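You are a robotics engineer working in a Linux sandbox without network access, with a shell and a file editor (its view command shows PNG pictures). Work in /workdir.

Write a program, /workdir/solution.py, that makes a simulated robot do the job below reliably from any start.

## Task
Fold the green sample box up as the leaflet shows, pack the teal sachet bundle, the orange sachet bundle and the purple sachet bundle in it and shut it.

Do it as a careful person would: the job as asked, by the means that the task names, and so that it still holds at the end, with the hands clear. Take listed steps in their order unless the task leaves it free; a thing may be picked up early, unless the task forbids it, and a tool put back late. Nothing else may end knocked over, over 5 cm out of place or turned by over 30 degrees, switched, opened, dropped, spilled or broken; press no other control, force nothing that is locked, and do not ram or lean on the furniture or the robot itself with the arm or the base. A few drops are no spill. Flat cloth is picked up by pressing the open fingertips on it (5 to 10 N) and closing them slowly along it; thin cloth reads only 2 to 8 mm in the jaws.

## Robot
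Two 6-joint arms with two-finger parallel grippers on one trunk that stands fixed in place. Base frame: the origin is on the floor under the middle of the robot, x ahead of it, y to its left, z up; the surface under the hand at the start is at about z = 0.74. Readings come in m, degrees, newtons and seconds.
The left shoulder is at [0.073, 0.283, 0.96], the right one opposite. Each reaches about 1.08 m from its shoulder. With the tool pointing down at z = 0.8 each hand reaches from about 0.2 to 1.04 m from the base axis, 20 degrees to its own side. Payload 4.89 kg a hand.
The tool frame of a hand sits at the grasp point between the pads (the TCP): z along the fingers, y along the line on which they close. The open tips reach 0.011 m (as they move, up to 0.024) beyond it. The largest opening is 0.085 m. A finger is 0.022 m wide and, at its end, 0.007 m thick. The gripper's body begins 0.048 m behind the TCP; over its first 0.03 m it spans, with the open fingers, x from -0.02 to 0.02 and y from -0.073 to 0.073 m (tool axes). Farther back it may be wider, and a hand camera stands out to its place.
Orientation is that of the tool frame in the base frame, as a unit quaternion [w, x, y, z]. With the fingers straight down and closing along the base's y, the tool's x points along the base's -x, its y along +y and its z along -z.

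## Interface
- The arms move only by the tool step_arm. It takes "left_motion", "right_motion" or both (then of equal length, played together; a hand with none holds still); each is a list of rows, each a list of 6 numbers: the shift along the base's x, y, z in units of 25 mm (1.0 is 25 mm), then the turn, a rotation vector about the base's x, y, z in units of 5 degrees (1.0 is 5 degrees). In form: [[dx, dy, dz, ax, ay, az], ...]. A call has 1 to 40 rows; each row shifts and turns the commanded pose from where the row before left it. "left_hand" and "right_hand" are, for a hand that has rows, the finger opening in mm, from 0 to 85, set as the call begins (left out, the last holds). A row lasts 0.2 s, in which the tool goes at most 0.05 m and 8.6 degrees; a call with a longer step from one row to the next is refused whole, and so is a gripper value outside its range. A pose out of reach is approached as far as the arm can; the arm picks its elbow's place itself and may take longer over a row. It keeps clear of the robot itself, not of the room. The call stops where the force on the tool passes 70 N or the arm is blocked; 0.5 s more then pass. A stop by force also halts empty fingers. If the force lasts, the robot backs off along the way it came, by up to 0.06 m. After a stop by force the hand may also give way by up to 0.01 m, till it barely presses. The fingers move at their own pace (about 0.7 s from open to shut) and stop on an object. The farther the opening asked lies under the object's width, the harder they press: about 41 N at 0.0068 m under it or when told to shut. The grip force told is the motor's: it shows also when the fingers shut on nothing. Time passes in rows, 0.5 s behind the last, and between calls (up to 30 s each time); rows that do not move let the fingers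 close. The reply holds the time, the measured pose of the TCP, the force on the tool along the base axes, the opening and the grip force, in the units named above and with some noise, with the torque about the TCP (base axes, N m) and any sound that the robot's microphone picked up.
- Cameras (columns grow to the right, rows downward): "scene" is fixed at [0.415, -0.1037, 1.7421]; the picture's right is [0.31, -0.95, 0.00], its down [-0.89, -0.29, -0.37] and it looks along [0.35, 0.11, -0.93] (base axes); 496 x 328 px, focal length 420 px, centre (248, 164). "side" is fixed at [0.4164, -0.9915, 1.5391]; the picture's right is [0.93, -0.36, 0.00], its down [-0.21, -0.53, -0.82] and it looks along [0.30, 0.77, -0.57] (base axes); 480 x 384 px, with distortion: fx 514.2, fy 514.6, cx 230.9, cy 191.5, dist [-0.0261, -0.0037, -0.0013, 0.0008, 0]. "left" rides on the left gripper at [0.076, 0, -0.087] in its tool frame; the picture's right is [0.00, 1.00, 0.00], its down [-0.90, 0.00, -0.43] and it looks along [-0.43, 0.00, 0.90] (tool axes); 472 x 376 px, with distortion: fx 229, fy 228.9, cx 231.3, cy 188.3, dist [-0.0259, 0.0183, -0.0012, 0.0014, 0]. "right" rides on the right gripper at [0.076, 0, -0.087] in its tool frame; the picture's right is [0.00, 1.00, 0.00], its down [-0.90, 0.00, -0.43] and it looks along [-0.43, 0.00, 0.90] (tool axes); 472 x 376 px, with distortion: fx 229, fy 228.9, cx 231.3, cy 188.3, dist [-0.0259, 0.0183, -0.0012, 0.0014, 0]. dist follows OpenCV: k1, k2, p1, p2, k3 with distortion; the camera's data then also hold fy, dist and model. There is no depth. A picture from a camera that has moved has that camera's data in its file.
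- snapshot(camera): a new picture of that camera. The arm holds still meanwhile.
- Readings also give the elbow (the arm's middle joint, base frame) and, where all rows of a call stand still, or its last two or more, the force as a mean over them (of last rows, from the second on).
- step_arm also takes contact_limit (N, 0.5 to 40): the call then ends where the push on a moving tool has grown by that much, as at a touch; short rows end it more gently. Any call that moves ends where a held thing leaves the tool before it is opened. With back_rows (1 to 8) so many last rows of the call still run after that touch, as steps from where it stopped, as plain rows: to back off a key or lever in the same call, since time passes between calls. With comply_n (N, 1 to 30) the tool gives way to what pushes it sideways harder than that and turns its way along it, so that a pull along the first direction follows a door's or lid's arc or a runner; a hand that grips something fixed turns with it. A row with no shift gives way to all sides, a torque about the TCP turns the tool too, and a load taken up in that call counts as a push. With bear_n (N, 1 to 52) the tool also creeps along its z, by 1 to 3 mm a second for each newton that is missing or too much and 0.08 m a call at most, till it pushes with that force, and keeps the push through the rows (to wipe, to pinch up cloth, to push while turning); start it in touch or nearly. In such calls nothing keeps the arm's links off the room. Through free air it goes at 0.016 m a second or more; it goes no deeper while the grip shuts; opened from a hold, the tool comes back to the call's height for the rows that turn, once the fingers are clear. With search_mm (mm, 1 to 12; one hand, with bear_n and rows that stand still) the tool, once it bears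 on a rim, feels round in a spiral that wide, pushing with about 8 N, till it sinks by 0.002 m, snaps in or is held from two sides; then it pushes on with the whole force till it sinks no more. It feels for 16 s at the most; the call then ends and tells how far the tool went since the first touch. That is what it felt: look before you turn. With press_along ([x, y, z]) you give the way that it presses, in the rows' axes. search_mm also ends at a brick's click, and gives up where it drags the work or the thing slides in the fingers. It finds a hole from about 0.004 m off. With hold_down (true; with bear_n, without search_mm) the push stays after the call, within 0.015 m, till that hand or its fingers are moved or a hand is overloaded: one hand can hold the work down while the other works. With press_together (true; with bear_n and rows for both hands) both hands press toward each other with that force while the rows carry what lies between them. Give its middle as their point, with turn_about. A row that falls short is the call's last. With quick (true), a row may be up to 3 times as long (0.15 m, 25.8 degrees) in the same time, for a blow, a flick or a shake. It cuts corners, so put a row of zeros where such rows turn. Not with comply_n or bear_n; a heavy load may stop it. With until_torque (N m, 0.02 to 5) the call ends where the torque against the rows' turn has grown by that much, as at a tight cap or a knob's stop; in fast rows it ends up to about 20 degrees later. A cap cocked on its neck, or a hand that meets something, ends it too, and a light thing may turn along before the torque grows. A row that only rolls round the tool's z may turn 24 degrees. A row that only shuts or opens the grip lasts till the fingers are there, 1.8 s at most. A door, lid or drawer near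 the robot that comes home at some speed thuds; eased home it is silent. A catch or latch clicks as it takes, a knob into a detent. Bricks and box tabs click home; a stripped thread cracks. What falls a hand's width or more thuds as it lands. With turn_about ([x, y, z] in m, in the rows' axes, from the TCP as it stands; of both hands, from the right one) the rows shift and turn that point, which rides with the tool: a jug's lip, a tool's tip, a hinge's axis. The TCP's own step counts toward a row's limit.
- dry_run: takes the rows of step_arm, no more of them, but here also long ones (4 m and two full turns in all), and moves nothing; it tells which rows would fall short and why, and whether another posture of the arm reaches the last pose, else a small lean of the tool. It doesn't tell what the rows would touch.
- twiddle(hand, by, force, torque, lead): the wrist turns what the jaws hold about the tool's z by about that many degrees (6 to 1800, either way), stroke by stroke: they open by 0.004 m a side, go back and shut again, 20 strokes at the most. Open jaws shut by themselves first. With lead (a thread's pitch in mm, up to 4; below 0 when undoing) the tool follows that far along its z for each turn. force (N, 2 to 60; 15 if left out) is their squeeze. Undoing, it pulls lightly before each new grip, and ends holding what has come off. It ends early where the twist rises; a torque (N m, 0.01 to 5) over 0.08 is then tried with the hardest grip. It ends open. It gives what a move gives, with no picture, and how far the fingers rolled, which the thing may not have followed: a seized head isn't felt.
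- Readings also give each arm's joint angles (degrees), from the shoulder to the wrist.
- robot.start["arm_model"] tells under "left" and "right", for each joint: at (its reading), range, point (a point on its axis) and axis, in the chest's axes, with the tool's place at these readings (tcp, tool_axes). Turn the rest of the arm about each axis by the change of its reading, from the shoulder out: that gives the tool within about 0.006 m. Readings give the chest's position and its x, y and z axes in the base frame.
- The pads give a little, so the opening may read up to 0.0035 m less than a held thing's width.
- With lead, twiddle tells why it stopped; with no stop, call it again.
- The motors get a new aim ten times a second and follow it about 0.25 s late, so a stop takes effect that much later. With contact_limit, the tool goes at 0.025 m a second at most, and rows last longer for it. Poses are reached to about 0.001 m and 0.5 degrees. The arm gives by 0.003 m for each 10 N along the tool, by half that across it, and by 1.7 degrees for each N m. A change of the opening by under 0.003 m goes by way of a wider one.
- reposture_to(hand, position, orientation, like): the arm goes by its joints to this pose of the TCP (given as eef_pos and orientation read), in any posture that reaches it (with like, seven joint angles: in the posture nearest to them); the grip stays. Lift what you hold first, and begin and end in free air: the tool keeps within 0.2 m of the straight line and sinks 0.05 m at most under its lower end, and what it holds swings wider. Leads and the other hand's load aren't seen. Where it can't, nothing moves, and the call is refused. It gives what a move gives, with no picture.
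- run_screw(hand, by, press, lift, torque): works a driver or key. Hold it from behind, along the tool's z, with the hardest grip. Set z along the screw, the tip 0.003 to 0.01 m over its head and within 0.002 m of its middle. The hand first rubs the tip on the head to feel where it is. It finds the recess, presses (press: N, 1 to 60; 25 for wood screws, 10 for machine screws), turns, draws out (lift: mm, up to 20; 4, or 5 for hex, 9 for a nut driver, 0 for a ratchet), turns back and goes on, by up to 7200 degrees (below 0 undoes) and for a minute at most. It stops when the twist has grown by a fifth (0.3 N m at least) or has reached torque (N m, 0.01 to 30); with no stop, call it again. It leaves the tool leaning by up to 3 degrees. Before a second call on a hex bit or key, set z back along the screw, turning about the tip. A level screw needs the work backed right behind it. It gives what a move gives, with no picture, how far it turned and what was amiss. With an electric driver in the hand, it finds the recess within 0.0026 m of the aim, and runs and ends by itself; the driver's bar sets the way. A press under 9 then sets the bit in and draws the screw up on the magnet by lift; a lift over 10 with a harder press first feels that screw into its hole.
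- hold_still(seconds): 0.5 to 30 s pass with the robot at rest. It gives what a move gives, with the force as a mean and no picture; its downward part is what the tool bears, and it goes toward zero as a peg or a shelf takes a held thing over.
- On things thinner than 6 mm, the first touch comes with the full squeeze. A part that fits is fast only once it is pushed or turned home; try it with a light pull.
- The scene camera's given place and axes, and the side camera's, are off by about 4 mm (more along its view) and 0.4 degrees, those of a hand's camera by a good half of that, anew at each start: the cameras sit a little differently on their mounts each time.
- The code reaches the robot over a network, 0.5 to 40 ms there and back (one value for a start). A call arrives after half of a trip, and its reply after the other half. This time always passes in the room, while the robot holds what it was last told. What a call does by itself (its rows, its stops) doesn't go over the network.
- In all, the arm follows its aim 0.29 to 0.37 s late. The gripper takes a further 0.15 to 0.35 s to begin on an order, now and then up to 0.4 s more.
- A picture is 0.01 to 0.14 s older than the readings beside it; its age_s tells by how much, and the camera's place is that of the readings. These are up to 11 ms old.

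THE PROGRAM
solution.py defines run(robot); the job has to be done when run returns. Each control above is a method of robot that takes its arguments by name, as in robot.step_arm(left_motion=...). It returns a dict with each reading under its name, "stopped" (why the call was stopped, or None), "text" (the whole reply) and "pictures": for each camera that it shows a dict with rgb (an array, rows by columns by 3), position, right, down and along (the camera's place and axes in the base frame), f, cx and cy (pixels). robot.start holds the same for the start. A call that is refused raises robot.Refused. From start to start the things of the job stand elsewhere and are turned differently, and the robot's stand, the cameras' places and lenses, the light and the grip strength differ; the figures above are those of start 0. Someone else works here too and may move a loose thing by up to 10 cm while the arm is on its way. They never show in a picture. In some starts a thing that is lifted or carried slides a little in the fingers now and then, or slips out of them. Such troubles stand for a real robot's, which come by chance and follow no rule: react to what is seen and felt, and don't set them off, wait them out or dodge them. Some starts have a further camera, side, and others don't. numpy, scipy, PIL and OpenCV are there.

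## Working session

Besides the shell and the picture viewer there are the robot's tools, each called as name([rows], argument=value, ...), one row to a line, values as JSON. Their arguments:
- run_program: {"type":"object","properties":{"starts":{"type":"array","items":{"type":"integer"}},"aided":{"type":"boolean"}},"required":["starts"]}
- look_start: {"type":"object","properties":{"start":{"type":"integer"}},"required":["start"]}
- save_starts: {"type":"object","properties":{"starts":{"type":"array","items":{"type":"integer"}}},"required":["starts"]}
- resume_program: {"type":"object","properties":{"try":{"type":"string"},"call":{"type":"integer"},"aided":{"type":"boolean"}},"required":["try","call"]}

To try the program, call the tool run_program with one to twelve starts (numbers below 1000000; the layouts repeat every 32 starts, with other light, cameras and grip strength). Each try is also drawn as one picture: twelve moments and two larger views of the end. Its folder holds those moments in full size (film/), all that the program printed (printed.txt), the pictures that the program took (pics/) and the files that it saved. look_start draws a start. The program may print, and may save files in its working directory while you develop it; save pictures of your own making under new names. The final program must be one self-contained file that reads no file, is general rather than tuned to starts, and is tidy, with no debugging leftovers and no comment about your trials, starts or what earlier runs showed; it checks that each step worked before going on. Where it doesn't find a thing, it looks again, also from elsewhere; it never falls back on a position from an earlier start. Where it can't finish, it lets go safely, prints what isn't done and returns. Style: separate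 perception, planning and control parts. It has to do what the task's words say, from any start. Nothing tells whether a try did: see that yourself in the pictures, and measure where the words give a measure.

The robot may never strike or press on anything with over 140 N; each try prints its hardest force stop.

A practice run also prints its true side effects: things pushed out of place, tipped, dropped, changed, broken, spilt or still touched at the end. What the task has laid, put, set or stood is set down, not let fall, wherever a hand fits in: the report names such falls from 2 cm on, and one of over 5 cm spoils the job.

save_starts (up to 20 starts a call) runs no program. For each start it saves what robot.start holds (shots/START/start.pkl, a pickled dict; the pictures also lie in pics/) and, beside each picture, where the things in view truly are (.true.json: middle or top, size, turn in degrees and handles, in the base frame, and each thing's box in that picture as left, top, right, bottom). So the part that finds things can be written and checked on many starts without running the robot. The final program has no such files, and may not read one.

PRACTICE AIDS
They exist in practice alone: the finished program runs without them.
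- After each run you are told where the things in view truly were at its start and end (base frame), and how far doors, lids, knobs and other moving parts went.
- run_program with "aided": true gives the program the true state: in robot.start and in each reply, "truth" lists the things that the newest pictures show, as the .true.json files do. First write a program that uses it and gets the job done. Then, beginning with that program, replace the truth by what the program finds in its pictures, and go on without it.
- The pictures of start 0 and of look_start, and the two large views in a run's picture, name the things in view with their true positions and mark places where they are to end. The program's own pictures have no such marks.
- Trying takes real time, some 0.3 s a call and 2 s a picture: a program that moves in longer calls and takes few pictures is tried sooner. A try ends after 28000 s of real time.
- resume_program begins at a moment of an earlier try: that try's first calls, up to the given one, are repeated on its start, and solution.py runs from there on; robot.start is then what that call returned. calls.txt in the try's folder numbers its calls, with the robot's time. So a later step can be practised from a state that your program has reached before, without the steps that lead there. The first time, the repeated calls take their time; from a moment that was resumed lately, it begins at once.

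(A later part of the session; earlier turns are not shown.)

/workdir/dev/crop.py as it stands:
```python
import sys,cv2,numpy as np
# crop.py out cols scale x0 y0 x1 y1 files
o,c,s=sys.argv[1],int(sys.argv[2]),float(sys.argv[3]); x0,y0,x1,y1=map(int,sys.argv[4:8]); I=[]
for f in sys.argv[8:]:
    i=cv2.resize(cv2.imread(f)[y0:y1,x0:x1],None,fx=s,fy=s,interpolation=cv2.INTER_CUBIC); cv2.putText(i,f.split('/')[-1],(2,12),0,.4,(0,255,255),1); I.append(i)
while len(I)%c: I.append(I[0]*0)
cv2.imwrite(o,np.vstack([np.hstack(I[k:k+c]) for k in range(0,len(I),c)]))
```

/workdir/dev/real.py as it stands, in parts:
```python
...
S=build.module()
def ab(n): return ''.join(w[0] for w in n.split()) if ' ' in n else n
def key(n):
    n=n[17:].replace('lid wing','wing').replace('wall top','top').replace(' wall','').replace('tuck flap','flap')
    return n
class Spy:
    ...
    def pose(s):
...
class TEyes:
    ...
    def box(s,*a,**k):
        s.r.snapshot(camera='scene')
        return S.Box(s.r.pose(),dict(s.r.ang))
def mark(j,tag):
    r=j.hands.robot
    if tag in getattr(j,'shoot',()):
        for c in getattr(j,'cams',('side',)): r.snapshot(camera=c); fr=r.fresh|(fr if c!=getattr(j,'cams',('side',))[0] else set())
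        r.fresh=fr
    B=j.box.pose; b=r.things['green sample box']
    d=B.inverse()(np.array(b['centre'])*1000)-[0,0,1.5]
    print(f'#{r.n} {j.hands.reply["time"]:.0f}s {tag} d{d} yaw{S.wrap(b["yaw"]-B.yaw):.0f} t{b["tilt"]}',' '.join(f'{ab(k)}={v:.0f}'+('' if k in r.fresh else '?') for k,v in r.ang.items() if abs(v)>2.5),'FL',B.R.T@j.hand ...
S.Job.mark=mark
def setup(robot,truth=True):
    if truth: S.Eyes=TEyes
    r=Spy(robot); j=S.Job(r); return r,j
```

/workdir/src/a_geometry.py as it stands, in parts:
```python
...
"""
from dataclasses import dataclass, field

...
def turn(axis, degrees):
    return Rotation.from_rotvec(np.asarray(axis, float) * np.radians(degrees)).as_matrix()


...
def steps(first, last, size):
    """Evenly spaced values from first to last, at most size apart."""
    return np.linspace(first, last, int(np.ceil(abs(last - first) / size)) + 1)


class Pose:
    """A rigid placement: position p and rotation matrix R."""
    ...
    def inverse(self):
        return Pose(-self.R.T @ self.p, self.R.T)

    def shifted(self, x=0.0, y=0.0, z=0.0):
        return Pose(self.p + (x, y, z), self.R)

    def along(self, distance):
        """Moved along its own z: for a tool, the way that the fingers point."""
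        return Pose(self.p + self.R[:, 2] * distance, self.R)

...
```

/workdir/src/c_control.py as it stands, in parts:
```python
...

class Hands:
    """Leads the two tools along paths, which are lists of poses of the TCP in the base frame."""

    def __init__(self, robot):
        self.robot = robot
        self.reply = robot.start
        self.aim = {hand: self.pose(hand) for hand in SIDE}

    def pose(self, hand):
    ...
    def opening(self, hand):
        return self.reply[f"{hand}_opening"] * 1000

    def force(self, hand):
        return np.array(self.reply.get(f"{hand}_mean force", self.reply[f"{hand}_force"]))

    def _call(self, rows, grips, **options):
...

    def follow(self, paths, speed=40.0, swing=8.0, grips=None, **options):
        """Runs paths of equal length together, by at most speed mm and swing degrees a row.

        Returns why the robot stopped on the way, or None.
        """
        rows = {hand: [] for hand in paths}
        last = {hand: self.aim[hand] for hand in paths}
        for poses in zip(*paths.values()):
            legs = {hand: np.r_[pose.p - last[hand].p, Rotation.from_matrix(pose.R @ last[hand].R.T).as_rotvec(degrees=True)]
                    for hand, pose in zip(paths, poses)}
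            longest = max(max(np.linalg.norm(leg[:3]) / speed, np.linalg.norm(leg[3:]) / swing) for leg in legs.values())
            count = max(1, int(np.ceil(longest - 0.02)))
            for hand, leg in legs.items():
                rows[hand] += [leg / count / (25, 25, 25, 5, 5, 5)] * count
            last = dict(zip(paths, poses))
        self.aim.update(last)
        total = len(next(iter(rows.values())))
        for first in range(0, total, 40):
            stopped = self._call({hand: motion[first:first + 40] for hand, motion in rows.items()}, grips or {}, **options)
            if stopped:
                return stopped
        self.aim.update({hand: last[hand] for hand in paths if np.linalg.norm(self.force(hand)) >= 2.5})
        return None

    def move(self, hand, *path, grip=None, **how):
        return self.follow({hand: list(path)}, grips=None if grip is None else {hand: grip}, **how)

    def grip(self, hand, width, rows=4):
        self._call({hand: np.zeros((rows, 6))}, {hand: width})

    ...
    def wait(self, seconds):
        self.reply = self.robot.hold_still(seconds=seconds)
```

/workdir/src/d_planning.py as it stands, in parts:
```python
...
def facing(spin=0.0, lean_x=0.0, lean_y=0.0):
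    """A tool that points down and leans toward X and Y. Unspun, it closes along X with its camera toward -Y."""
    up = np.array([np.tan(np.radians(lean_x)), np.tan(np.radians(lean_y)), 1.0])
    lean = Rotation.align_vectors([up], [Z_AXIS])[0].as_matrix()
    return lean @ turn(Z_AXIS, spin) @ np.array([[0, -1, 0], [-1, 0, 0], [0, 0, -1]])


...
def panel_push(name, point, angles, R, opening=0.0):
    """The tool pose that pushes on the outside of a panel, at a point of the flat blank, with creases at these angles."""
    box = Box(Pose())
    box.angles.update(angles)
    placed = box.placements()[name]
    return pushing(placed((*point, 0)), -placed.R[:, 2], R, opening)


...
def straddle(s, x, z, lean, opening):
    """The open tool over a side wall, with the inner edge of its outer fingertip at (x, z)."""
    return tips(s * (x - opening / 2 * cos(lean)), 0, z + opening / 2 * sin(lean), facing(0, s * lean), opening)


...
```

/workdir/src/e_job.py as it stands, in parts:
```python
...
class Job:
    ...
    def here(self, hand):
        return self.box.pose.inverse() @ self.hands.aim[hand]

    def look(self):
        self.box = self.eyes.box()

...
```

View /workdir/dev/b.png

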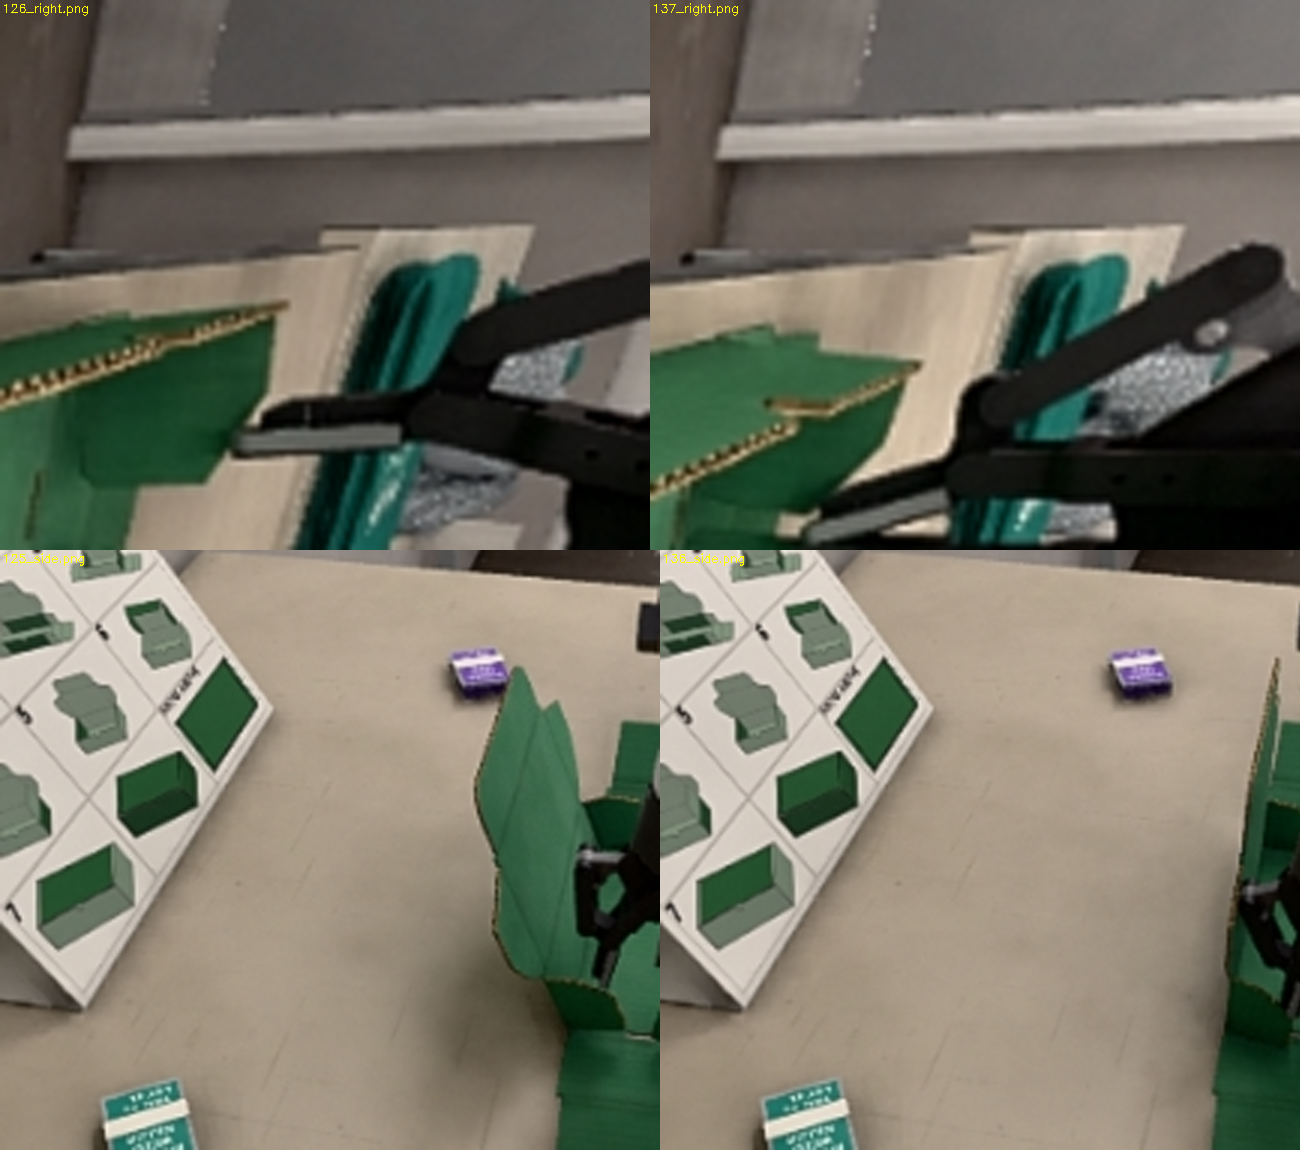

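```bash
cd /workdir; sed -n '95,115p' runs/022_start22/calls.txt | cut -c1-150
cat > solution.py <<'E'
import sys; sys.path.insert(0,"/workdir/dev")
from real import *
globals().update({k:v for k,v in vars(S).items() if not k.startswith('__')})
def run(robot):
    r,j=setup(robot); r.snapshot(camera='side'); j.look()
    j.shoot=('top','straddle','squeezed','side done'); j.cams=('right',)
    hand,holder,s='right','left',1; self=j
    outer, top, inner = (f"{hand} {part}" for part in ("outer", "top", "inner"))
    R = facing(0, 48 * s)
    arc=[panel_push(inner, (202 * s, -10), {outer: angle}, R) for angle in steps(10, 86, 6)]
    self.go(hand,*arc[4:])
    self.mark("raised")
    self.go(hand, straddle(s, 128, 53, 48, 24), grip=24)
    self.go(hand, straddle(s, 110, 50, 48, 24), speed=5)
    self.mark("over")
    self.go(hand, *[straddle(s, 110, 51, lean, 24) for lean in steps(48, 12, 4)])
    self.hands.wait(2)
    self.mark("top")
    self.go(hand, straddle(s, 110, 47, 12, 46), grip=46)
    self.mark("opened")
    self.go(hand, straddle(s, 110, 34, 12, 46), speed=4)
    self.mark("straddle")
    self.go(hand, straddle(s, 110, 31, 7, 33), grip=33)
    self.mark("c1")
    self.go(hand, straddle(s, 110, 28, 0, 22), grip=22)
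    self.mark("c2")
    self.go(hand, straddle(s, 110, 27, 0, 12), grip=12)
    self.mark("closing")
    self.hands.grip(hand, 0); print(self.hands.opening(hand))
    self.mark("squeezed")
    self.hands.grip(hand, 22, 2)
    self.mark("side done")
E
```

```text
95 215.8 s snapshot
96 215.8 s snapshot
97 218.2 s step_arm
98 224.6 s step_arm
99 231.0 s step_arm
100 234.4 s step_arm
101 240.7 s step_arm
102 242.9 s step_arm
103 242.9 s snapshot
104 242.9 s snapshot
105 243.0 s snapshot
106 246.4 s step_arm
107 246.4 s snapshot
108 246.4 s snapshot
109 247.8 s step_arm
110 250.7 s step_arm
111 253.2 s step_arm
112 253.2 s snapshot
113 253.2 s snapshot
114 254.4 s step_arm
115 256.0 s step_arm
```

resume_program(try="022_start22", call=105, aided=true)

```text
start 22: the program ran to its end; ended at 277 s after 18 calls; force stops 0; side effects: sample lid is still touched; sample left back ear is still touched; sample right side is still touched; sample left front ear is still touched; sample right inner is still touched; picture: runs/023_start22/film.png
truly, at the start (base frame, m): green sample box middle [0.752, -0.021, 0.741], turned -67.0 degrees; teal sachet bundle middle [0.996, 0.259, 0.751], turned 124.0 degrees; green sample box inside top [0.756, -0.02, 0.743], turned -67.0 degrees; orange sachet bundle middle [0.826, 0.293, 0.751], turned -156.0 degrees; purple sachet bundle middle [0.91, -0.363, 0.751], turned 117.0 degrees; green sample box left inner wall middle [0.675, 0.16, 0.741], turned to 0.0 degrees (shut 90.0, open 0.0); green sample box left wall top middle [0.686, 0.132, 0.741], turned to 0.0 degrees (shut 90.0, open 0.0); green sample box left front ear middle [0.631, 0.065, 0.741], turned to -0.0 degrees (shut 90.0, open 0.0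); green sample box left outer wall middle [0.698, 0.104, 0.741], turned to -0.0 degrees (shut 90.0, open 0.0); green sample box left back ear middle [0.773, 0.126, 0.741], turned to 0.0 degrees (shut 90.0, open 0.0); green sample box right front ear middle [0.731, -0.169, 0.741], turned to -0.0 degrees (shut 90.0, open 0.0); green sample box right inner wall middle [0.829, -0.202, 0.741], turned to 0.0 degrees (shut 90.0, open 0.0); green sample box right wall top middle [0.818, -0.175, 0.741], turned to 0.0 degrees (shut 90.0, open 0.0); green sample box right outer wall middle [0.805, -0.146, 0.741], turned to -0.0 degrees (shut 90.0, open 0.0); green sample box left lid wing middle [0.85, 0.148, 0.741], turned to 0.0 degrees (shut 90.0, open 0.0); green sample box front wall middle [0.679, -0.052, 0.741], turned to 0.0 degrees (shut 90.0, open 0.0)
truly, at the end (base frame, m): green sample box middle [0.697, 0.004, 0.741], turned -89.0 degrees; teal sachet bundle middle [0.996, 0.259, 0.751], turned 124.0 degrees; green sample box inside top [0.701, 0.004, 0.743], turned -89.0 degrees; orange sachet bundle middle [0.826, 0.293, 0.751], turned -156.0 degrees; purple sachet bundle middle [0.91, -0.363, 0.751], turned 117.0 degrees; green sample box right wall top middle [0.699, -0.103, 0.798], turned to 60.9 degrees (shut 90.0, open 0.0); green sample box right inner wall middle [0.698, -0.074, 0.799], turned to 33.7 degrees (shut 90.0, open 0.0); green sample box right outer wall middle [0.699, -0.105, 0.769], turned to 88.1 degrees (shut 90.0, open 0.0); green sample box left front ear middle [0.667, 0.112, 0.767], turned to 80.7 degrees (shut 90.0, open 0.0); green sample box right back ear middle [0.727, -0.101, 0.767], turned to 89.4 degrees (shut 90.0, open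 0.0); green sample box left back ear middle [0.724, 0.114, 0.767], turned to 77.7 degrees (shut 90.0, open 0.0); green sample box left outer wall middle [0.695, 0.14, 0.742], turned to 0.3 degrees (shut 90.0, open 0.0); green sample box left lid wing middle [0.748, 0.122, 0.847], turned to -0.8 degrees (shut 90.0, open 0.0); green sample box right lid wing middle [0.752, -0.112, 0.847], turned to -2.3 degrees (shut 90.0, open 0.0); green sample box left wall top middle [0.695, 0.171, 0.742], turned to -0.6 degrees (shut 90.0, open 0.0); green sample box left inner wall middle [0.694, 0.201, 0.742], turned to 0.8 degrees (shut 90.0, open 0.0)
truly, parts that move: green sample box left inner wall turns from 90 (shut) to 0 (open) degrees: 0 at the start, 0 to 0.9 on the way, 0.8 at the end; green sample box left wall top turns from 90 (shut) to 0 (open) degrees: 0 at the start, -1 to 0 on the way, -0.6 at the end; green sample box left front ear turns from 90 (shut) to 0 (open) degrees: -0 at the start, -0 to 81.7 on the way, 80.7 at the end; green sample box left outer wall turns from 90 (shut) to 0 (open) degrees: -0 at the start, -0 to 0.6 on the way, 0.3 at the end; green sample box left back ear turns from 90 (shut) to 0 (open) degrees: 0 at the start, 0 to 78.6 on the way, 77.7 at the end; green sample box right front ear turns from 90 (shut) to 0 (open) degrees: -0 at the start, -0 to 90 on the way, 89.4 at the end; green sample box right inner wall turns from 90 (shut) to 0 (open) degrees: 0 at the start, 0 to 39.4 on the way, 33.7 at the end; green sample box right wall top turns from 90 (shut) to 0 (open) degrees: 0 at the start, 0 to 61.2 on the way, 60.9 at the end
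#3 249s raised d[-0.3  0.3  0.5] yaw0 t0 lfe=80 lbe=77 rfe=89 rbe=89 ro=78 rt=8 ri=13 rw=-3 FL [-0.9 -2.7 28.9] FR [ 1.  -1.1  0.4]
#5 251s over d[-0.3  0.3 -0.5] yaw0 t0 lfe=80 lbe=77 rfe=90 rbe=90 ro=90 rt=23 ri=23 rw=-6 FL [-1.2 -1.8 27.9] FR [ 5.5 -1.2  8.5]
#8 256s top d[-0.3  0.3 -0.5] yaw0 t0 lfe=80 lbe=77 rfe=90 rbe=90 ro=90 rt=28 ri=22 rw=-6 FL [-1.3 -2.1 27.8] FR [ 6.1 -0.4  8.8]
#9 258s opened d[-0.3  0.3 -0.5] yaw0 t0 lfe=80 lbe=77 rfe=90 rbe=90 ro=90 rt=38 ri=28 rw=-5 FL [-1.1 -1.  27.3] FR [ 6.7 -1.2  3.2]
#11 260s straddle d[-0.3  0.3 -0.5] yaw0 t0 lfe=80 lbe=77 rfe=90 rbe=90 ro=90 rt=41 ri=34 rw=-4 FL [-2.3 -2.4 27.1] FR [8.4 2.3 9.3]
#12 262s c1 d[-0.3  0.3 -0.5] yaw0 t0 lfe=80 lbe=77 rfe=90 rbe=90 ro=90 rt=45 ri=38 rw=-4 FL [-1.5 -2.4 28.1] FR [5.7 2.5 7.4]
   STOP stopped in row 1 (right hand): the held thing left the tool; the commanded pose is now the measured one
#13 263s c2 d[-0.3  0.3 -0.5] yaw0 t0 lfe=80 lbe=78 rfe=89 rbe=89 ro=89 rt=54 ri=39 FL [-2.1 -0.7 27.9] FR [3.3 1.5 1. ]
   STOP stopped in row 1 (right hand): the held thing left the tool; the commanded pose is now the measured one
#14 264s closing d[-0.3  0.3 -0.5] yaw0 t0 lfe=81 lbe=78 rfe=89 rbe=89 ro=88 rt=61 ri=34 FL [-2.2 -0.7 27.2] FR [ 4.1 -2.   6.4]
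34.7
#16 270s squeezed d[-0.3  0.3 -0.5] yaw0 t0 lfe=81 lbe=78 rfe=89 rbe=89 ro=88 rt=61 ri=34 FL [-2.  -0.2 27.4] FR [ 3.6 -1.1  5.7]
#18 277s side done d[-0.3  0.3 -0.5] yaw0 t0 lfe=81 lbe=78 rfe=89 rbe=89 ro=88 rt=61 ri=34 FL [-1.9 -0.4 27.7] FR [1.2 0.9 1.9]
```

```bash
cd /workdir; python3 dev/crop.py dev/a.png 2 1.8 60 60 420 330 $(ls runs/023_start22/pics/*_right.png | tail -4)
```

```text
(no output)
```

View /workdir/dev/a.png

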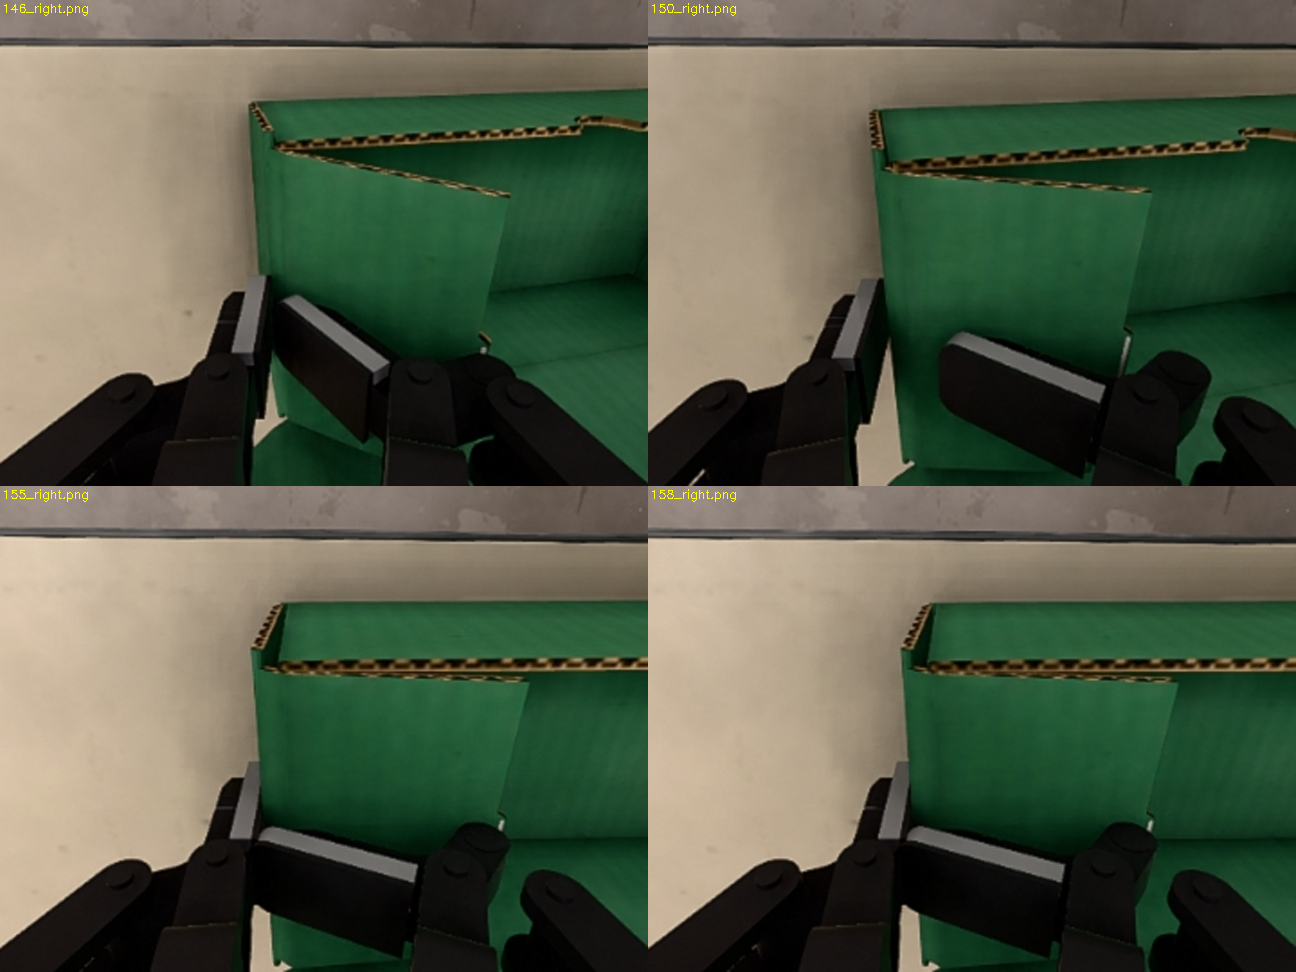

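```bash
cd /workdir; python3 - <<'E'
p='src/c_control.py'; s=open(p).read()
a=s.index('    def follow('); b=s.index('    def move(')
s=s[:a]+'''    def follow(self, paths, speed=40.0, swing=8.0, grips=None, carrying=False, **options):
        """Runs paths of equal length together, by at most speed mm and swing degrees a row.

        Returns why the robot stopped on the way, or None. The robot also stops when something
        leaves the fingers, which matters only while a hand is carrying.
        """
        marks = self._spread({hand: self.aim[hand] for hand in paths}, paths, speed, swing)
        while marks:
            batch, marks = marks[:40], marks[40:]
            rows = {hand: [leg(a, b) / ROW_UNITS for a, b in pairwise([self.aim[hand]] + [mark[hand] for mark in batch])]
                    for hand in paths}
            self.aim.update(batch[-1])
            stopped = self._call(rows, grips or {}, **options)
            if stopped and (carrying or "left the tool" not in stopped):
                return stopped
            if stopped:
                marks = batch[int(re.search(r"row (\\d+)", stopped)[1]) - 1:] + marks
            if marks:
                marks = self._spread({hand: self.aim[hand] for hand in paths},
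                                     {hand: [mark[hand] for mark in marks] for hand in paths}, speed, swing)
        return None

    @staticmethod
    def _spread(last, paths, speed, swing):
        """The poses of the hands at the end of each row."""
        marks = []
        for poses in zip(*paths.values()):
            legs = {hand: leg(last[hand], pose) for hand, pose in zip(paths, poses)}
            longest = max(max(np.linalg.norm(way[:3]) / speed, np.linalg.norm(way[3:]) / swing) for way in legs.values())
            for part in np.linspace(0, 1, max(1, int(np.ceil(longest - 0.02))) + 1)[1:]:
                marks.append({hand: Pose(last[hand].p + part * way[:3], turn(way[3:], part) @ last[hand].R)
                              for hand, way in legs.items()})
            last = marks[-1]
        return marks

'''+s[b:]
s=s.replace('''class Hands:''','''ROW_UNITS = np.array([25, 25, 25, 5, 5, 5])


def leg(first, last):
    """The shift and the rotation vector that lead from one pose to another."""
    return np.r_[last.p - first.p, Rotation.from_matrix(last.R @ first.R.T).as_rotvec(degrees=True)]


def pairwise(items):
    return zip(items, items[1:])


class Hands:''')
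open(p,'w').write(s)
p='src/a_geometry.py'; s=open(p).read()
s=s.replace('from dataclasses','import re\nfrom dataclasses')
open(p,'w').write(s)
E
cat > solution.py <<'E'
import sys; sys.path.insert(0,"/workdir/dev")
from real import *
globals().update({k:v for k,v in vars(S).items() if not k.startswith('__')})
def run(robot):
    r,j=setup(robot); r.snapshot(camera='side'); j.look()
    j.shoot=('top','over','straddle','c2','squeezed','side done'); j.cams=('right',)
    hand,holder,s='right','left',1; self=j
    outer, top, inner = (f"{hand} {part}" for part in ("outer", "top", "inner"))
    R = facing(0, 48 * s)
    arc=[panel_push(inner, (202 * s, -10), {outer: angle}, R) for angle in steps(10, 80, 6)]
    self.go(hand,*arc[4:])
    self.mark("raised")
    arc=[panel_push(inner, (178 * s, -5), {outer: 91, top:a, inner:0.2*a}, facing(0,s*np.interp(a,[30,90],[48,20]))) for a in steps(0, 96, 8)]
    self.go(hand,*arc,speed=6)
    self.hands.wait(3)
    self.mark("top")
    self.go(hand,*arc[::-1], straddle(s, 140, 54, 48, 0))
    self.mark("back")
    self.go(hand, straddle(s, 147, 54, 48, 46), grip=46)
    self.go(hand, straddle(s, 128, 53, 48, 46), straddle(s, 110, 45, 48, 46), speed=5)
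    self.mark("over")
    self.go(hand, *[straddle(s, 110, np.interp(lean, [14, 48], [36, 45]), lean, 46) for lean in steps(48, 14, 4)])
    self.mark("straddle")
    self.go(hand, straddle(s, 110, 31, 7, 33), grip=33)
    self.mark("c1")
    self.go(hand, straddle(s, 110, 28, 0, 22), grip=22)
    self.mark("c2")
    self.go(hand, straddle(s, 110, 26, 0, 12), grip=12)
    self.mark("closing")
    self.hands.grip(hand, 0); print(self.hands.opening(hand))
    self.mark("squeezed")
    self.hands.grip(hand, 22, 2)
    self.mark("side done")
E
```

```text
(no output)
```

resume_program(try="022_start22", call=105, aided=true)

```text
start 22: the program ran to its end; ended at 273 s after 20 calls; force stops 0; side effects: sample lid is still touched; sample right dust is still touched; sample left back ear is still touched; sample right inner is still touched; sample left front ear is still touched; picture: runs/024_start22/film.png
truly, at the start (base frame, m): green sample box middle [0.752, -0.021, 0.741], turned -67.0 degrees; teal sachet bundle middle [0.996, 0.259, 0.751], turned 124.0 degrees; green sample box inside top [0.756, -0.02, 0.743], turned -67.0 degrees; orange sachet bundle middle [0.826, 0.293, 0.751], turned -156.0 degrees; purple sachet bundle middle [0.91, -0.363, 0.751], turned 117.0 degrees; green sample box left inner wall middle [0.675, 0.16, 0.741], turned to 0.0 degrees (shut 90.0, open 0.0); green sample box left wall top middle [0.686, 0.132, 0.741], turned to 0.0 degrees (shut 90.0, open 0.0); green sample box left front ear middle [0.631, 0.065, 0.741], turned to -0.0 degrees (shut 90.0, open 0.0); green sample box left outer wall middle [0.698, 0.104, 0.741], turned to -0.0 degrees (shut 90.0, open 0.0); green sample box left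 back ear middle [0.773, 0.126, 0.741], turned to 0.0 degrees (shut 90.0, open 0.0); green sample box right front ear middle [0.731, -0.169, 0.741], turned to -0.0 degrees (shut 90.0, open 0.0); green sample box right inner wall middle [0.829, -0.202, 0.741], turned to 0.0 degrees (shut 90.0, open 0.0); green sample box right wall top middle [0.818, -0.175, 0.741], turned to 0.0 degrees (shut 90.0, open 0.0); green sample box right outer wall middle [0.805, -0.146, 0.741], turned to -0.0 degrees (shut 90.0, open 0.0); green sample box left lid wing middle [0.85, 0.148, 0.741], turned to 0.0 degrees (shut 90.0, open 0.0); green sample box front wall middle [0.679, -0.052, 0.741], turned to 0.0 degrees (shut 90.0, open 0.0)
truly, at the end (base frame, m): green sample box middle [0.699, 0.005, 0.741], turned -88.0 degrees; teal sachet bundle middle [0.996, 0.259, 0.751], turned 124.0 degrees; green sample box inside top [0.703, 0.005, 0.743], turned -88.0 degrees; orange sachet bundle middle [0.826, 0.293, 0.751], turned -156.0 degrees; purple sachet bundle middle [0.91, -0.363, 0.751], turned 117.0 degrees; green sample box right wall top middle [0.702, -0.101, 0.798], turned to 70.2 degrees (shut 90.0, open 0.0); green sample box right inner wall middle [0.701, -0.09, 0.773], turned to 94.2 degrees (shut 90.0, open 0.0); green sample box right outer wall middle [0.702, -0.104, 0.769], turned to 88.9 degrees (shut 90.0, open 0.0); green sample box left front ear middle [0.667, 0.112, 0.767], turned to 82.0 degrees (shut 90.0, open 0.0); green sample box right back ear middle [0.73, -0.099, 0.767], turned to 89.4 degrees (shut 90.0, open 0.0); green sample box right front ear middle [0.673, -0.101, 0.767], turned to 89.4 degrees (shut 90.0, open 0.0); green sample box left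 back ear middle [0.724, 0.115, 0.767], turned to 79.3 degrees (shut 90.0, open 0.0); green sample box left outer wall middle [0.695, 0.141, 0.742], turned to 0.7 degrees (shut 90.0, open 0.0); green sample box right lid wing middle [0.75, -0.11, 0.847], turned to -0.0 degrees (shut 90.0, open 0.0); green sample box left lid wing middle [0.744, 0.123, 0.847], turned to -0.8 degrees (shut 90.0, open 0.0); green sample box left wall top middle [0.694, 0.172, 0.742], turned to -0.6 degrees (shut 90.0, open 0.0)
truly, parts that move: green sample box left inner wall turns from 90 (shut) to 0 (open) degrees: 0 at the start, 0 to 0.8 on the way, 0.8 at the end; green sample box left wall top turns from 90 (shut) to 0 (open) degrees: 0 at the start, -0.9 to 0 on the way, -0.6 at the end; green sample box left front ear turns from 90 (shut) to 0 (open) degrees: -0 at the start, -0 to 82 on the way, 82 at the end; green sample box left outer wall turns from 90 (shut) to 0 (open) degrees: -0 at the start, -0 to 0.9 on the way, 0.7 at the end; green sample box left back ear turns from 90 (shut) to 0 (open) degrees: 0 at the start, 0 to 79.3 on the way, 79.3 at the end; green sample box right front ear turns from 90 (shut) to 0 (open) degrees: -0 at the start, -0 to 90 on the way, 89.4 at the end; green sample box right inner wall turns from 90 (shut) to 0 (open) degrees: 0 at the start, 0 to 100.2 on the way, 94.2 at the end; green sample box right wall top turns from 90 (shut) to 0 (open) degrees: 0 at the start, 0 to 75.6 on the way, 70.2 at the end
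#3 248s raised d[-0.3  0.3  1.5] yaw0 t1 lfe=80 lbe=77 rfe=89 rbe=89 ro=72 rt=6 ri=11 FL [-2.  -4.  28.5] FR [ 1.1 -0.  -0.1]
#6 256s top d[-0.3  0.3 -0.5] yaw0 t0 lfe=82 lbe=79 rfe=90 rbe=90 ro=90 rt=68 ri=25 rw=-3 FL [-1.4  0.9 27. ] FR [ 5.1 -1.3 10.3]
#7 260s back d[-0.3  0.3  0.5] yaw0 t0 lfe=82 lbe=79 rfe=90 rbe=90 ro=90 rt=67 ri=18 rw=-3 FL [-2.6  0.9 28.9] FR [-0.6 -1.   0.3]
#10 263s over d[-0.3  0.3  0.5] yaw0 t0 lfe=82 lbe=79 rfe=90 rbe=90 ro=90 rt=64 ri=17 rw=-3 FL [-1.6 -0.4 26.2] FR [-0.2 -0.3  0.1]
#12 266s straddle d[-0.3  0.3 -0.5] yaw0 t0 lfe=82 lbe=79 rfe=90 rbe=90 ro=90 rt=68 ri=39 FL [-0.6 -1.7 28.4] FR [ 0.9 -1.   4.9]
#13 267s c1 d[-0.3  0.3 -0.5] yaw0 t0 lfe=82 lbe=79 rfe=90 rbe=90 ro=90 rt=70 ri=58 FL [-1.  -1.5 28.3] FR [ 5.6  0.  12.6]
#15 268s c2 d[-1.3  2.4 -0.5] yaw1 t0 lfe=82 lbe=79 rfe=89 rbe=89 ro=88 rt=76 ri=76 FL [-2.  -1.3 27.8] FR [15.1  1.2 17.7]
#16 270s closing d[-1.3  2.4 -0.5] yaw1 t0 lfe=82 lbe=79 rfe=89 rbe=89 ro=89 rt=74 ri=98 FL [-2.3 -1.6 28.2] FR [ 5.8  0.8 20. ]
12.4
#18 272s squeezed d[-1.3  2.4 -0.5] yaw1 t0 lfe=82 lbe=79 rfe=89 rbe=89 ro=89 rt=73 ri=100 FL [-2.3 -2.2 28. ] FR [ 3.8  1.2 20.9]
#20 273s side done d[-1.3  2.4 -0.5] yaw1 t0 lfe=82 lbe=79 rfe=89 rbe=89 ro=89 rt=70 ri=94 FL [-2.4 -2.2 28.1] FR [ 5.4  0.7 22. ]
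```

```bash
cd /workdir; python3 - <<'E'
p='dev/real.py'; s=open(p).read()
s=s.replace("S.Job.mark=mark",'''def walls(j):
    r=j.hands.robot; B=r.pose(); out=[]
    for n,t in r.things.items():
        if 'ear' in n and key(n) in r.fresh:
            y=abs(B.inverse()(np.array(t['centre'])*1000)[1]); u=22*S.sin(t['now']); th=np.arange(50,120,.1)
            out.append(f"{ab(key(n))}:{th[np.argmin(abs(51.5-u*S.sin(th)+25.8*S.cos(th)-y))]:.0f}")
    return ' '.join(out)
S.Job.mark=mark''')
open(p,'w').write(s)
E
cat > solution.py <<'E'
import sys; sys.path.insert(0,"/workdir/dev")
from real import *
globals().update({k:v for k,v in vars(S).items() if not k.startswith('__')})
def run(robot):
    r,j=setup(robot); r.snapshot(camera='side'); j.look()
    j.shoot=('top','over','straddle','c2','squeezed','side done'); j.cams=('right',)
    hand,holder,s='right','left',1; self=j
    outer, top, inner = (f"{hand} {part}" for part in ("outer", "top", "inner"))
    R = facing(0, 48 * s)
    arc=[panel_push(inner, (202 * s, -10), {outer: angle}, R) for angle in steps(10, 80, 6)]
    self.go(hand,*arc[4:])
    arc=[panel_push(inner, (178 * s, -5), {outer: 91, top:a, inner:0.2*a}, facing(0,s*np.interp(a,[30,90],[48,20]))) for a in steps(0, 96, 8)]
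    self.go(hand,*arc,speed=6)
    self.hands.wait(3)
    self.mark("top")
    self.go(hand,*arc[::-1], straddle(s, 140, 54, 48, 0))
    self.go(hand, straddle(s, 147, 54, 48, 46), grip=46)
    self.go(hand, straddle(s, 128, 53, 48, 46), straddle(s, 110, 45, 48, 46), speed=5)
    self.mark("over"); print(walls(j))
    self.hands.aim[holder]=self.hands.pose(holder)
    for k in range(8):
        self.go(holder,self.here(holder).shifted(z=2)); r.snapshot(camera='scene'); z=(j.box.pose.inverse()@self.hands.pose(holder)).along(24).p
        print(k,z,self.hands.force(holder),self.hands.opening(holder),walls(j))
        if self.hands.force(holder)[2]<4.5: break
    self.go(hand, *[straddle(s, 110, np.interp(lean, [14, 48], [36, 45]), lean, 46) for lean in steps(48, 14, 4)])
    self.mark("straddle")
    self.go(hand, straddle(s, 110, 31, 7, 33), grip=33)
    self.mark("c1")
    self.go(hand, straddle(s, 110, 28, 0, 22), grip=22)
    self.mark("c2")
    self.go(hand, straddle(s, 110, 26, 0, 12), grip=12)
    self.mark("closing")
    self.hands.grip(hand, 0); print(self.hands.opening(hand))
    self.mark("squeezed"); print(walls(j))
    self.hands.grip(hand, 22, 2)
    self.mark("side done")
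E
```

```text
(no output)
```

resume_program(try="022_start22", call=105, aided=true)

```text
start 22: the program ran to its end; ended at 280 s after 36 calls; force stops 0; side effects: sample left front ear is still touched; sample left back ear is still touched; sample right side is still touched; sample right inner is still touched; picture: runs/025_start22/film.png
truly, at the start (base frame, m): green sample box middle [0.752, -0.021, 0.741], turned -67.0 degrees; teal sachet bundle middle [0.996, 0.259, 0.751], turned 124.0 degrees; green sample box inside top [0.756, -0.02, 0.743], turned -67.0 degrees; orange sachet bundle middle [0.826, 0.293, 0.751], turned -156.0 degrees; purple sachet bundle middle [0.91, -0.363, 0.751], turned 117.0 degrees; green sample box left inner wall middle [0.675, 0.16, 0.741], turned to 0.0 degrees (shut 90.0, open 0.0); green sample box left wall top middle [0.686, 0.132, 0.741], turned to 0.0 degrees (shut 90.0, open 0.0); green sample box left front ear middle [0.631, 0.065, 0.741], turned to -0.0 degrees (shut 90.0, open 0.0); green sample box left outer wall middle [0.698, 0.104, 0.741], turned to -0.0 degrees (shut 90.0, open 0.0); green sample box left back ear middle [0.773, 0.126, 0.741], turned to 0.0 degrees (shut 90.0, open 0.0); green sample box right front ear middle [0.731, -0.169, 0.741], turned to -0.0 degrees (shut 90.0, open 0.0); green sample box right inner wall middle [0.829, -0.202, 0.741], turned to 0.0 degrees (shut 90.0, open 0.0); green sample box right wall top middle [0.818, -0.175, 0.741], turned to 0.0 degrees (shut 90.0, open 0.0); green sample box right outer wall middle [0.805, -0.146, 0.741], turned to -0.0 degrees (shut 90.0, open 0.0); green sample box left lid wing middle [0.85, 0.148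, 0.741], turned to 0.0 degrees (shut 90.0, open 0.0); green sample box front wall middle [0.679, -0.052, 0.741], turned to 0.0 degrees (shut 90.0, open 0.0)
truly, at the end (base frame, m): green sample box middle [0.696, -0.001, 0.741], turned -89.0 degrees; teal sachet bundle middle [0.996, 0.259, 0.751], turned 124.0 degrees; green sample box inside top [0.7, 0.0, 0.743], turned -89.0 degrees; orange sachet bundle middle [0.826, 0.293, 0.751], turned -156.0 degrees; purple sachet bundle middle [0.91, -0.363, 0.751], turned 117.0 degrees; green sample box right wall top middle [0.698, -0.106, 0.796], turned to 97.5 degrees (shut 90.0, open 0.0); green sample box right inner wall middle [0.697, -0.091, 0.771], turned to 58.2 degrees (shut 90.0, open 0.0); green sample box right outer wall middle [0.698, -0.109, 0.769], turned to 89.2 degrees (shut 90.0, open 0.0); green sample box right back ear middle [0.727, -0.105, 0.768], turned to 89.4 degrees (shut 90.0, open 0.0); green sample box right front ear middle [0.668, -0.106, 0.768], turned to 89.4 degrees (shut 90.0, open 0.0); green sample box left front ear middle [0.663, 0.11, 0.768], turned to 74.7 degrees (shut 90.0, open 0.0); green sample box left back ear middle [0.724, 0.112, 0.768], turned to 71.8 degrees (shut 90.0, open 0.0); green sample box left outer wall middle [0.693, 0.135, 0.742], turned to 0.4 degrees (shut 90.0, open 0.0); green sample box left lid wing middle [0.748, 0.117, 0.847], turned to -0.8 degrees (shut 90.0, open 0.0); green sample box right lid wing middle [0.752, -0.116, 0.847], turned to -1.4 degrees (shut 90.0, open 0.0); green sample box left wall top middle [0.692, 0.166, 0.742], turned to -0.7 degrees (shut 90.0, open 0.0)
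truly, parts that move: green sample box left inner wall turns from 90 (shut) to 0 (open) degrees: 0 at the start, 0 to 0.8 on the way, 0.8 at the end; green sample box left wall top turns from 90 (shut) to 0 (open) degrees: 0 at the start, -0.9 to 0 on the way, -0.7 at the end; green sample box left front ear turns from 90 (shut) to 0 (open) degrees: -0 at the start, -0 to 81.9 on the way, 74.7 at the end; green sample box left outer wall turns from 90 (shut) to 0 (open) degrees: -0 at the start, -0 to 1.1 on the way, 0.4 at the end; green sample box left back ear turns from 90 (shut) to 0 (open) degrees: 0 at the start, 0 to 78.8 on the way, 71.8 at the end; green sample box right front ear turns from 90 (shut) to 0 (open) degrees: -0 at the start, -0 to 90 on the way, 89.4 at the end; green sample box right inner wall turns from 90 (shut) to 0 (open) degrees: 0 at the start, 0 to 63.2 on the way, 58.2 at the end; green sample box right wall top turns from 90 (shut) to 0 (open) degrees: 0 at the start, 0 to 99.2 on the way, 97.5 at the end
#6 256s top d[-1.3  0.4 -0.5] yaw0 t0 lfe=82 lbe=79 rfe=90 rbe=90 ro=90 rt=68 ri=25 rw=-3 FL [-1.2  0.9 27. ] FR [ 5.  -1.6 10.9]
#10 263s over d[-1.3  0.4  1.5] yaw0 t1 lfe=82 lbe=79 rfe=90 rbe=90 ro=90 rt=64 ri=17 rw=-3 FL [-1.9 -1.3 27.9] FR [-0.5  0.3  0.6]
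lfe:94 lbe:94 rfe:94 rbe:93
0 [-109.6    2.3   36. ] [ 0.6  2.3 23.6] 11.0 lfe:94 lbe:94 rbe:93
1 [-109.6    2.2   36.1] [ 1.3  1.  19.8] 10.3 lfe:94 lbe:94 rbe:93
2 [-109.6    1.7   36.2] [ 1.9  1.6 16.3] 10.1 lfe:92 lbe:94 rbe:93
3 [-109.8    0.9   36.1] [ 0.1  1.  14.7] 10.1 lfe:92 lbe:94 rbe:93
4 [-109.9    0.6   36.3] [-0.4 -0.7  9.8] 10.1 lfe:92 lbe:94 rbe:93
5 [-110.1   -0.1   36.6] [0.3 0.3 6.4] 9.4 lfe:92 lbe:94 rbe:91
6 [-110.2    0.2   38.1] [-0.1  1.2  4.8] 9.4 lfe:89 lbe:93 rbe:91
7 [-109.6    0.    39.5] [ 1.3 -0.3  3.4] 9.4 lfe:89 lbe:90 rbe:89
#28 272s straddle d[-1.3  0.4 -0.5] yaw0 t0 lfe=81 lbe=78 rfe=90 rbe=90 ro=90 rt=86 ri=20 FL [-0.9  1.4  4.2] FR [ 0.1 -1.   2.1]
#29 274s c1 d[-0.3 -0.7 -0.5] yaw0 t0 lfe=80 lbe=77 rfe=90 rbe=90 ro=90 rt=99 ri=30 FL [0.5 0.7 4.5] FR [-0.9  0.2  2.6]
#31 275s c2 d[ 0.7 -0.7 -0.5] yaw0 t0 lfe=79 lbe=76 rfe=90 rbe=90 ro=90 rt=99 ri=57 FL [-1.2  0.9  4.9] FR [ 1.5 -1.5  1.2]
#32 276s closing d[ 1.7 -0.7 -0.5] yaw0 t0 lfe=77 lbe=74 rfe=89 rbe=89 ro=89 rt=98 ri=62 FL [-0.9  0.9  4.4] FR [-2.8 -0.8  4.3]
19.2
#34 278s squeezed d[ 2.7 -0.7 -0.5] yaw0 t0 lfe=77 lbe=74 rfe=89 rbe=89 ro=89 rt=97 ri=63 FL [0.2 1.1 4.5] FR [-1.9 -0.8  4.2]
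lfe:90 lbe:91 rfe:89 rbe:91
#36 280s side done d[ 4.7 -0.7 -0.5] yaw0 t0 lfe=75 lbe=72 rfe=89 rbe=89 ro=89 rt=98 ri=58 FL [-0.4  0.9  4.6] FR [1.1 0.3 1.6]
```

```bash
cd /workdir; python3 dev/crop.py dev/a.png 2 3.5 160 130 340 310 $(ls runs/025_start22/pics/*_right.png | tail -4); tail -12 runs/025_start22/calls.txt | tr '\n' ';'
```

```text
130 269.5 s step_arm;131 269.5 s snapshot;132 272.1 s step_arm;133 272.1 s snapshot;134 273.5 s step_arm;135 274.9 s step_arm;136 274.9 s snapshot;137 276.3 s step_arm;138 277.7 s step_arm;139 277.7 s snapshot;140 279.7 s step_arm;141 279.7 s snapshot;
```

View /workdir/dev/a.png

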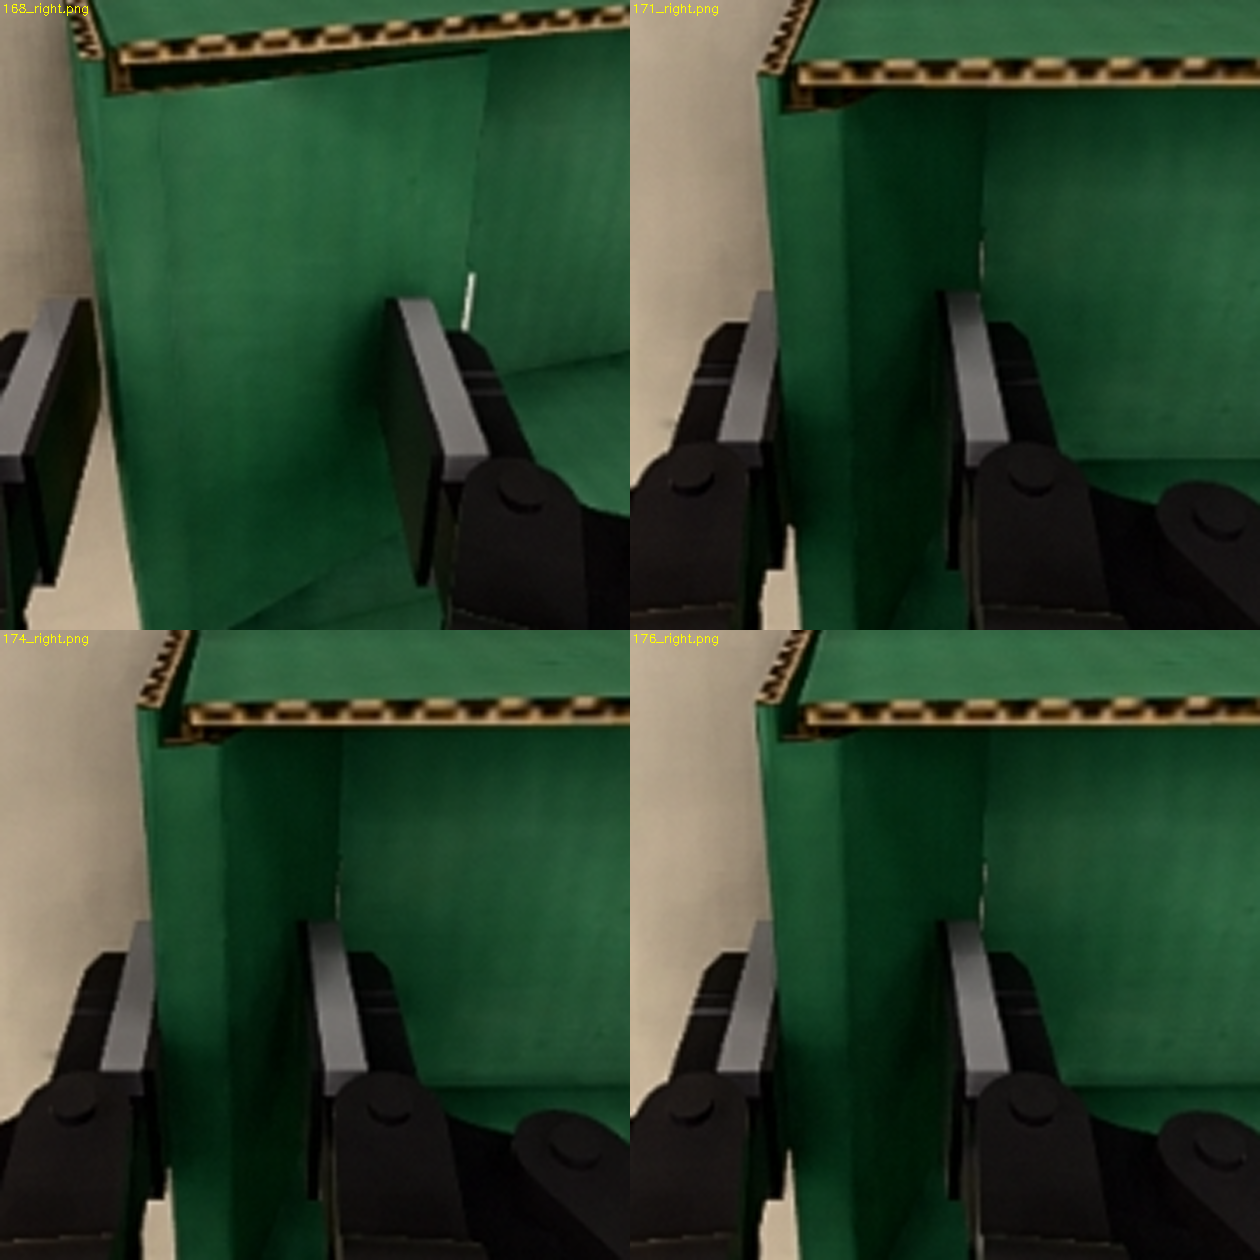

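```bash
cd /workdir; cat > solution.py <<'E'
import sys; sys.path.insert(0,"/workdir/dev")
from real import *
globals().update({k:v for k,v in vars(S).items() if not k.startswith('__')})
def run(robot):
    r,j=setup(robot); r.snapshot(camera='side'); j.look()
    j.shoot=(); j.cams=('right',)
    hand,holder,s='right','left',1; self=j
    for z,lean in ((21,0),(17,0),(14,0),(17,-6),(24,6)):
        self.hands.grip(hand,26,2)
        self.go(hand, straddle(s, 111.5, z, lean, 26),speed=4); self.mark(f'at {z} {lean}')
        self.hands.grip(hand, 0); print(self.hands.opening(hand),self.hands.reply['right_grasp_force'])
        r.snapshot(camera='right'); self.mark("squeezed")
        if self.hands.opening(hand)<11: break
    self.hands.grip(hand, 26, 2)
    self.mark("side done")
E
```

```text
(no output)
```

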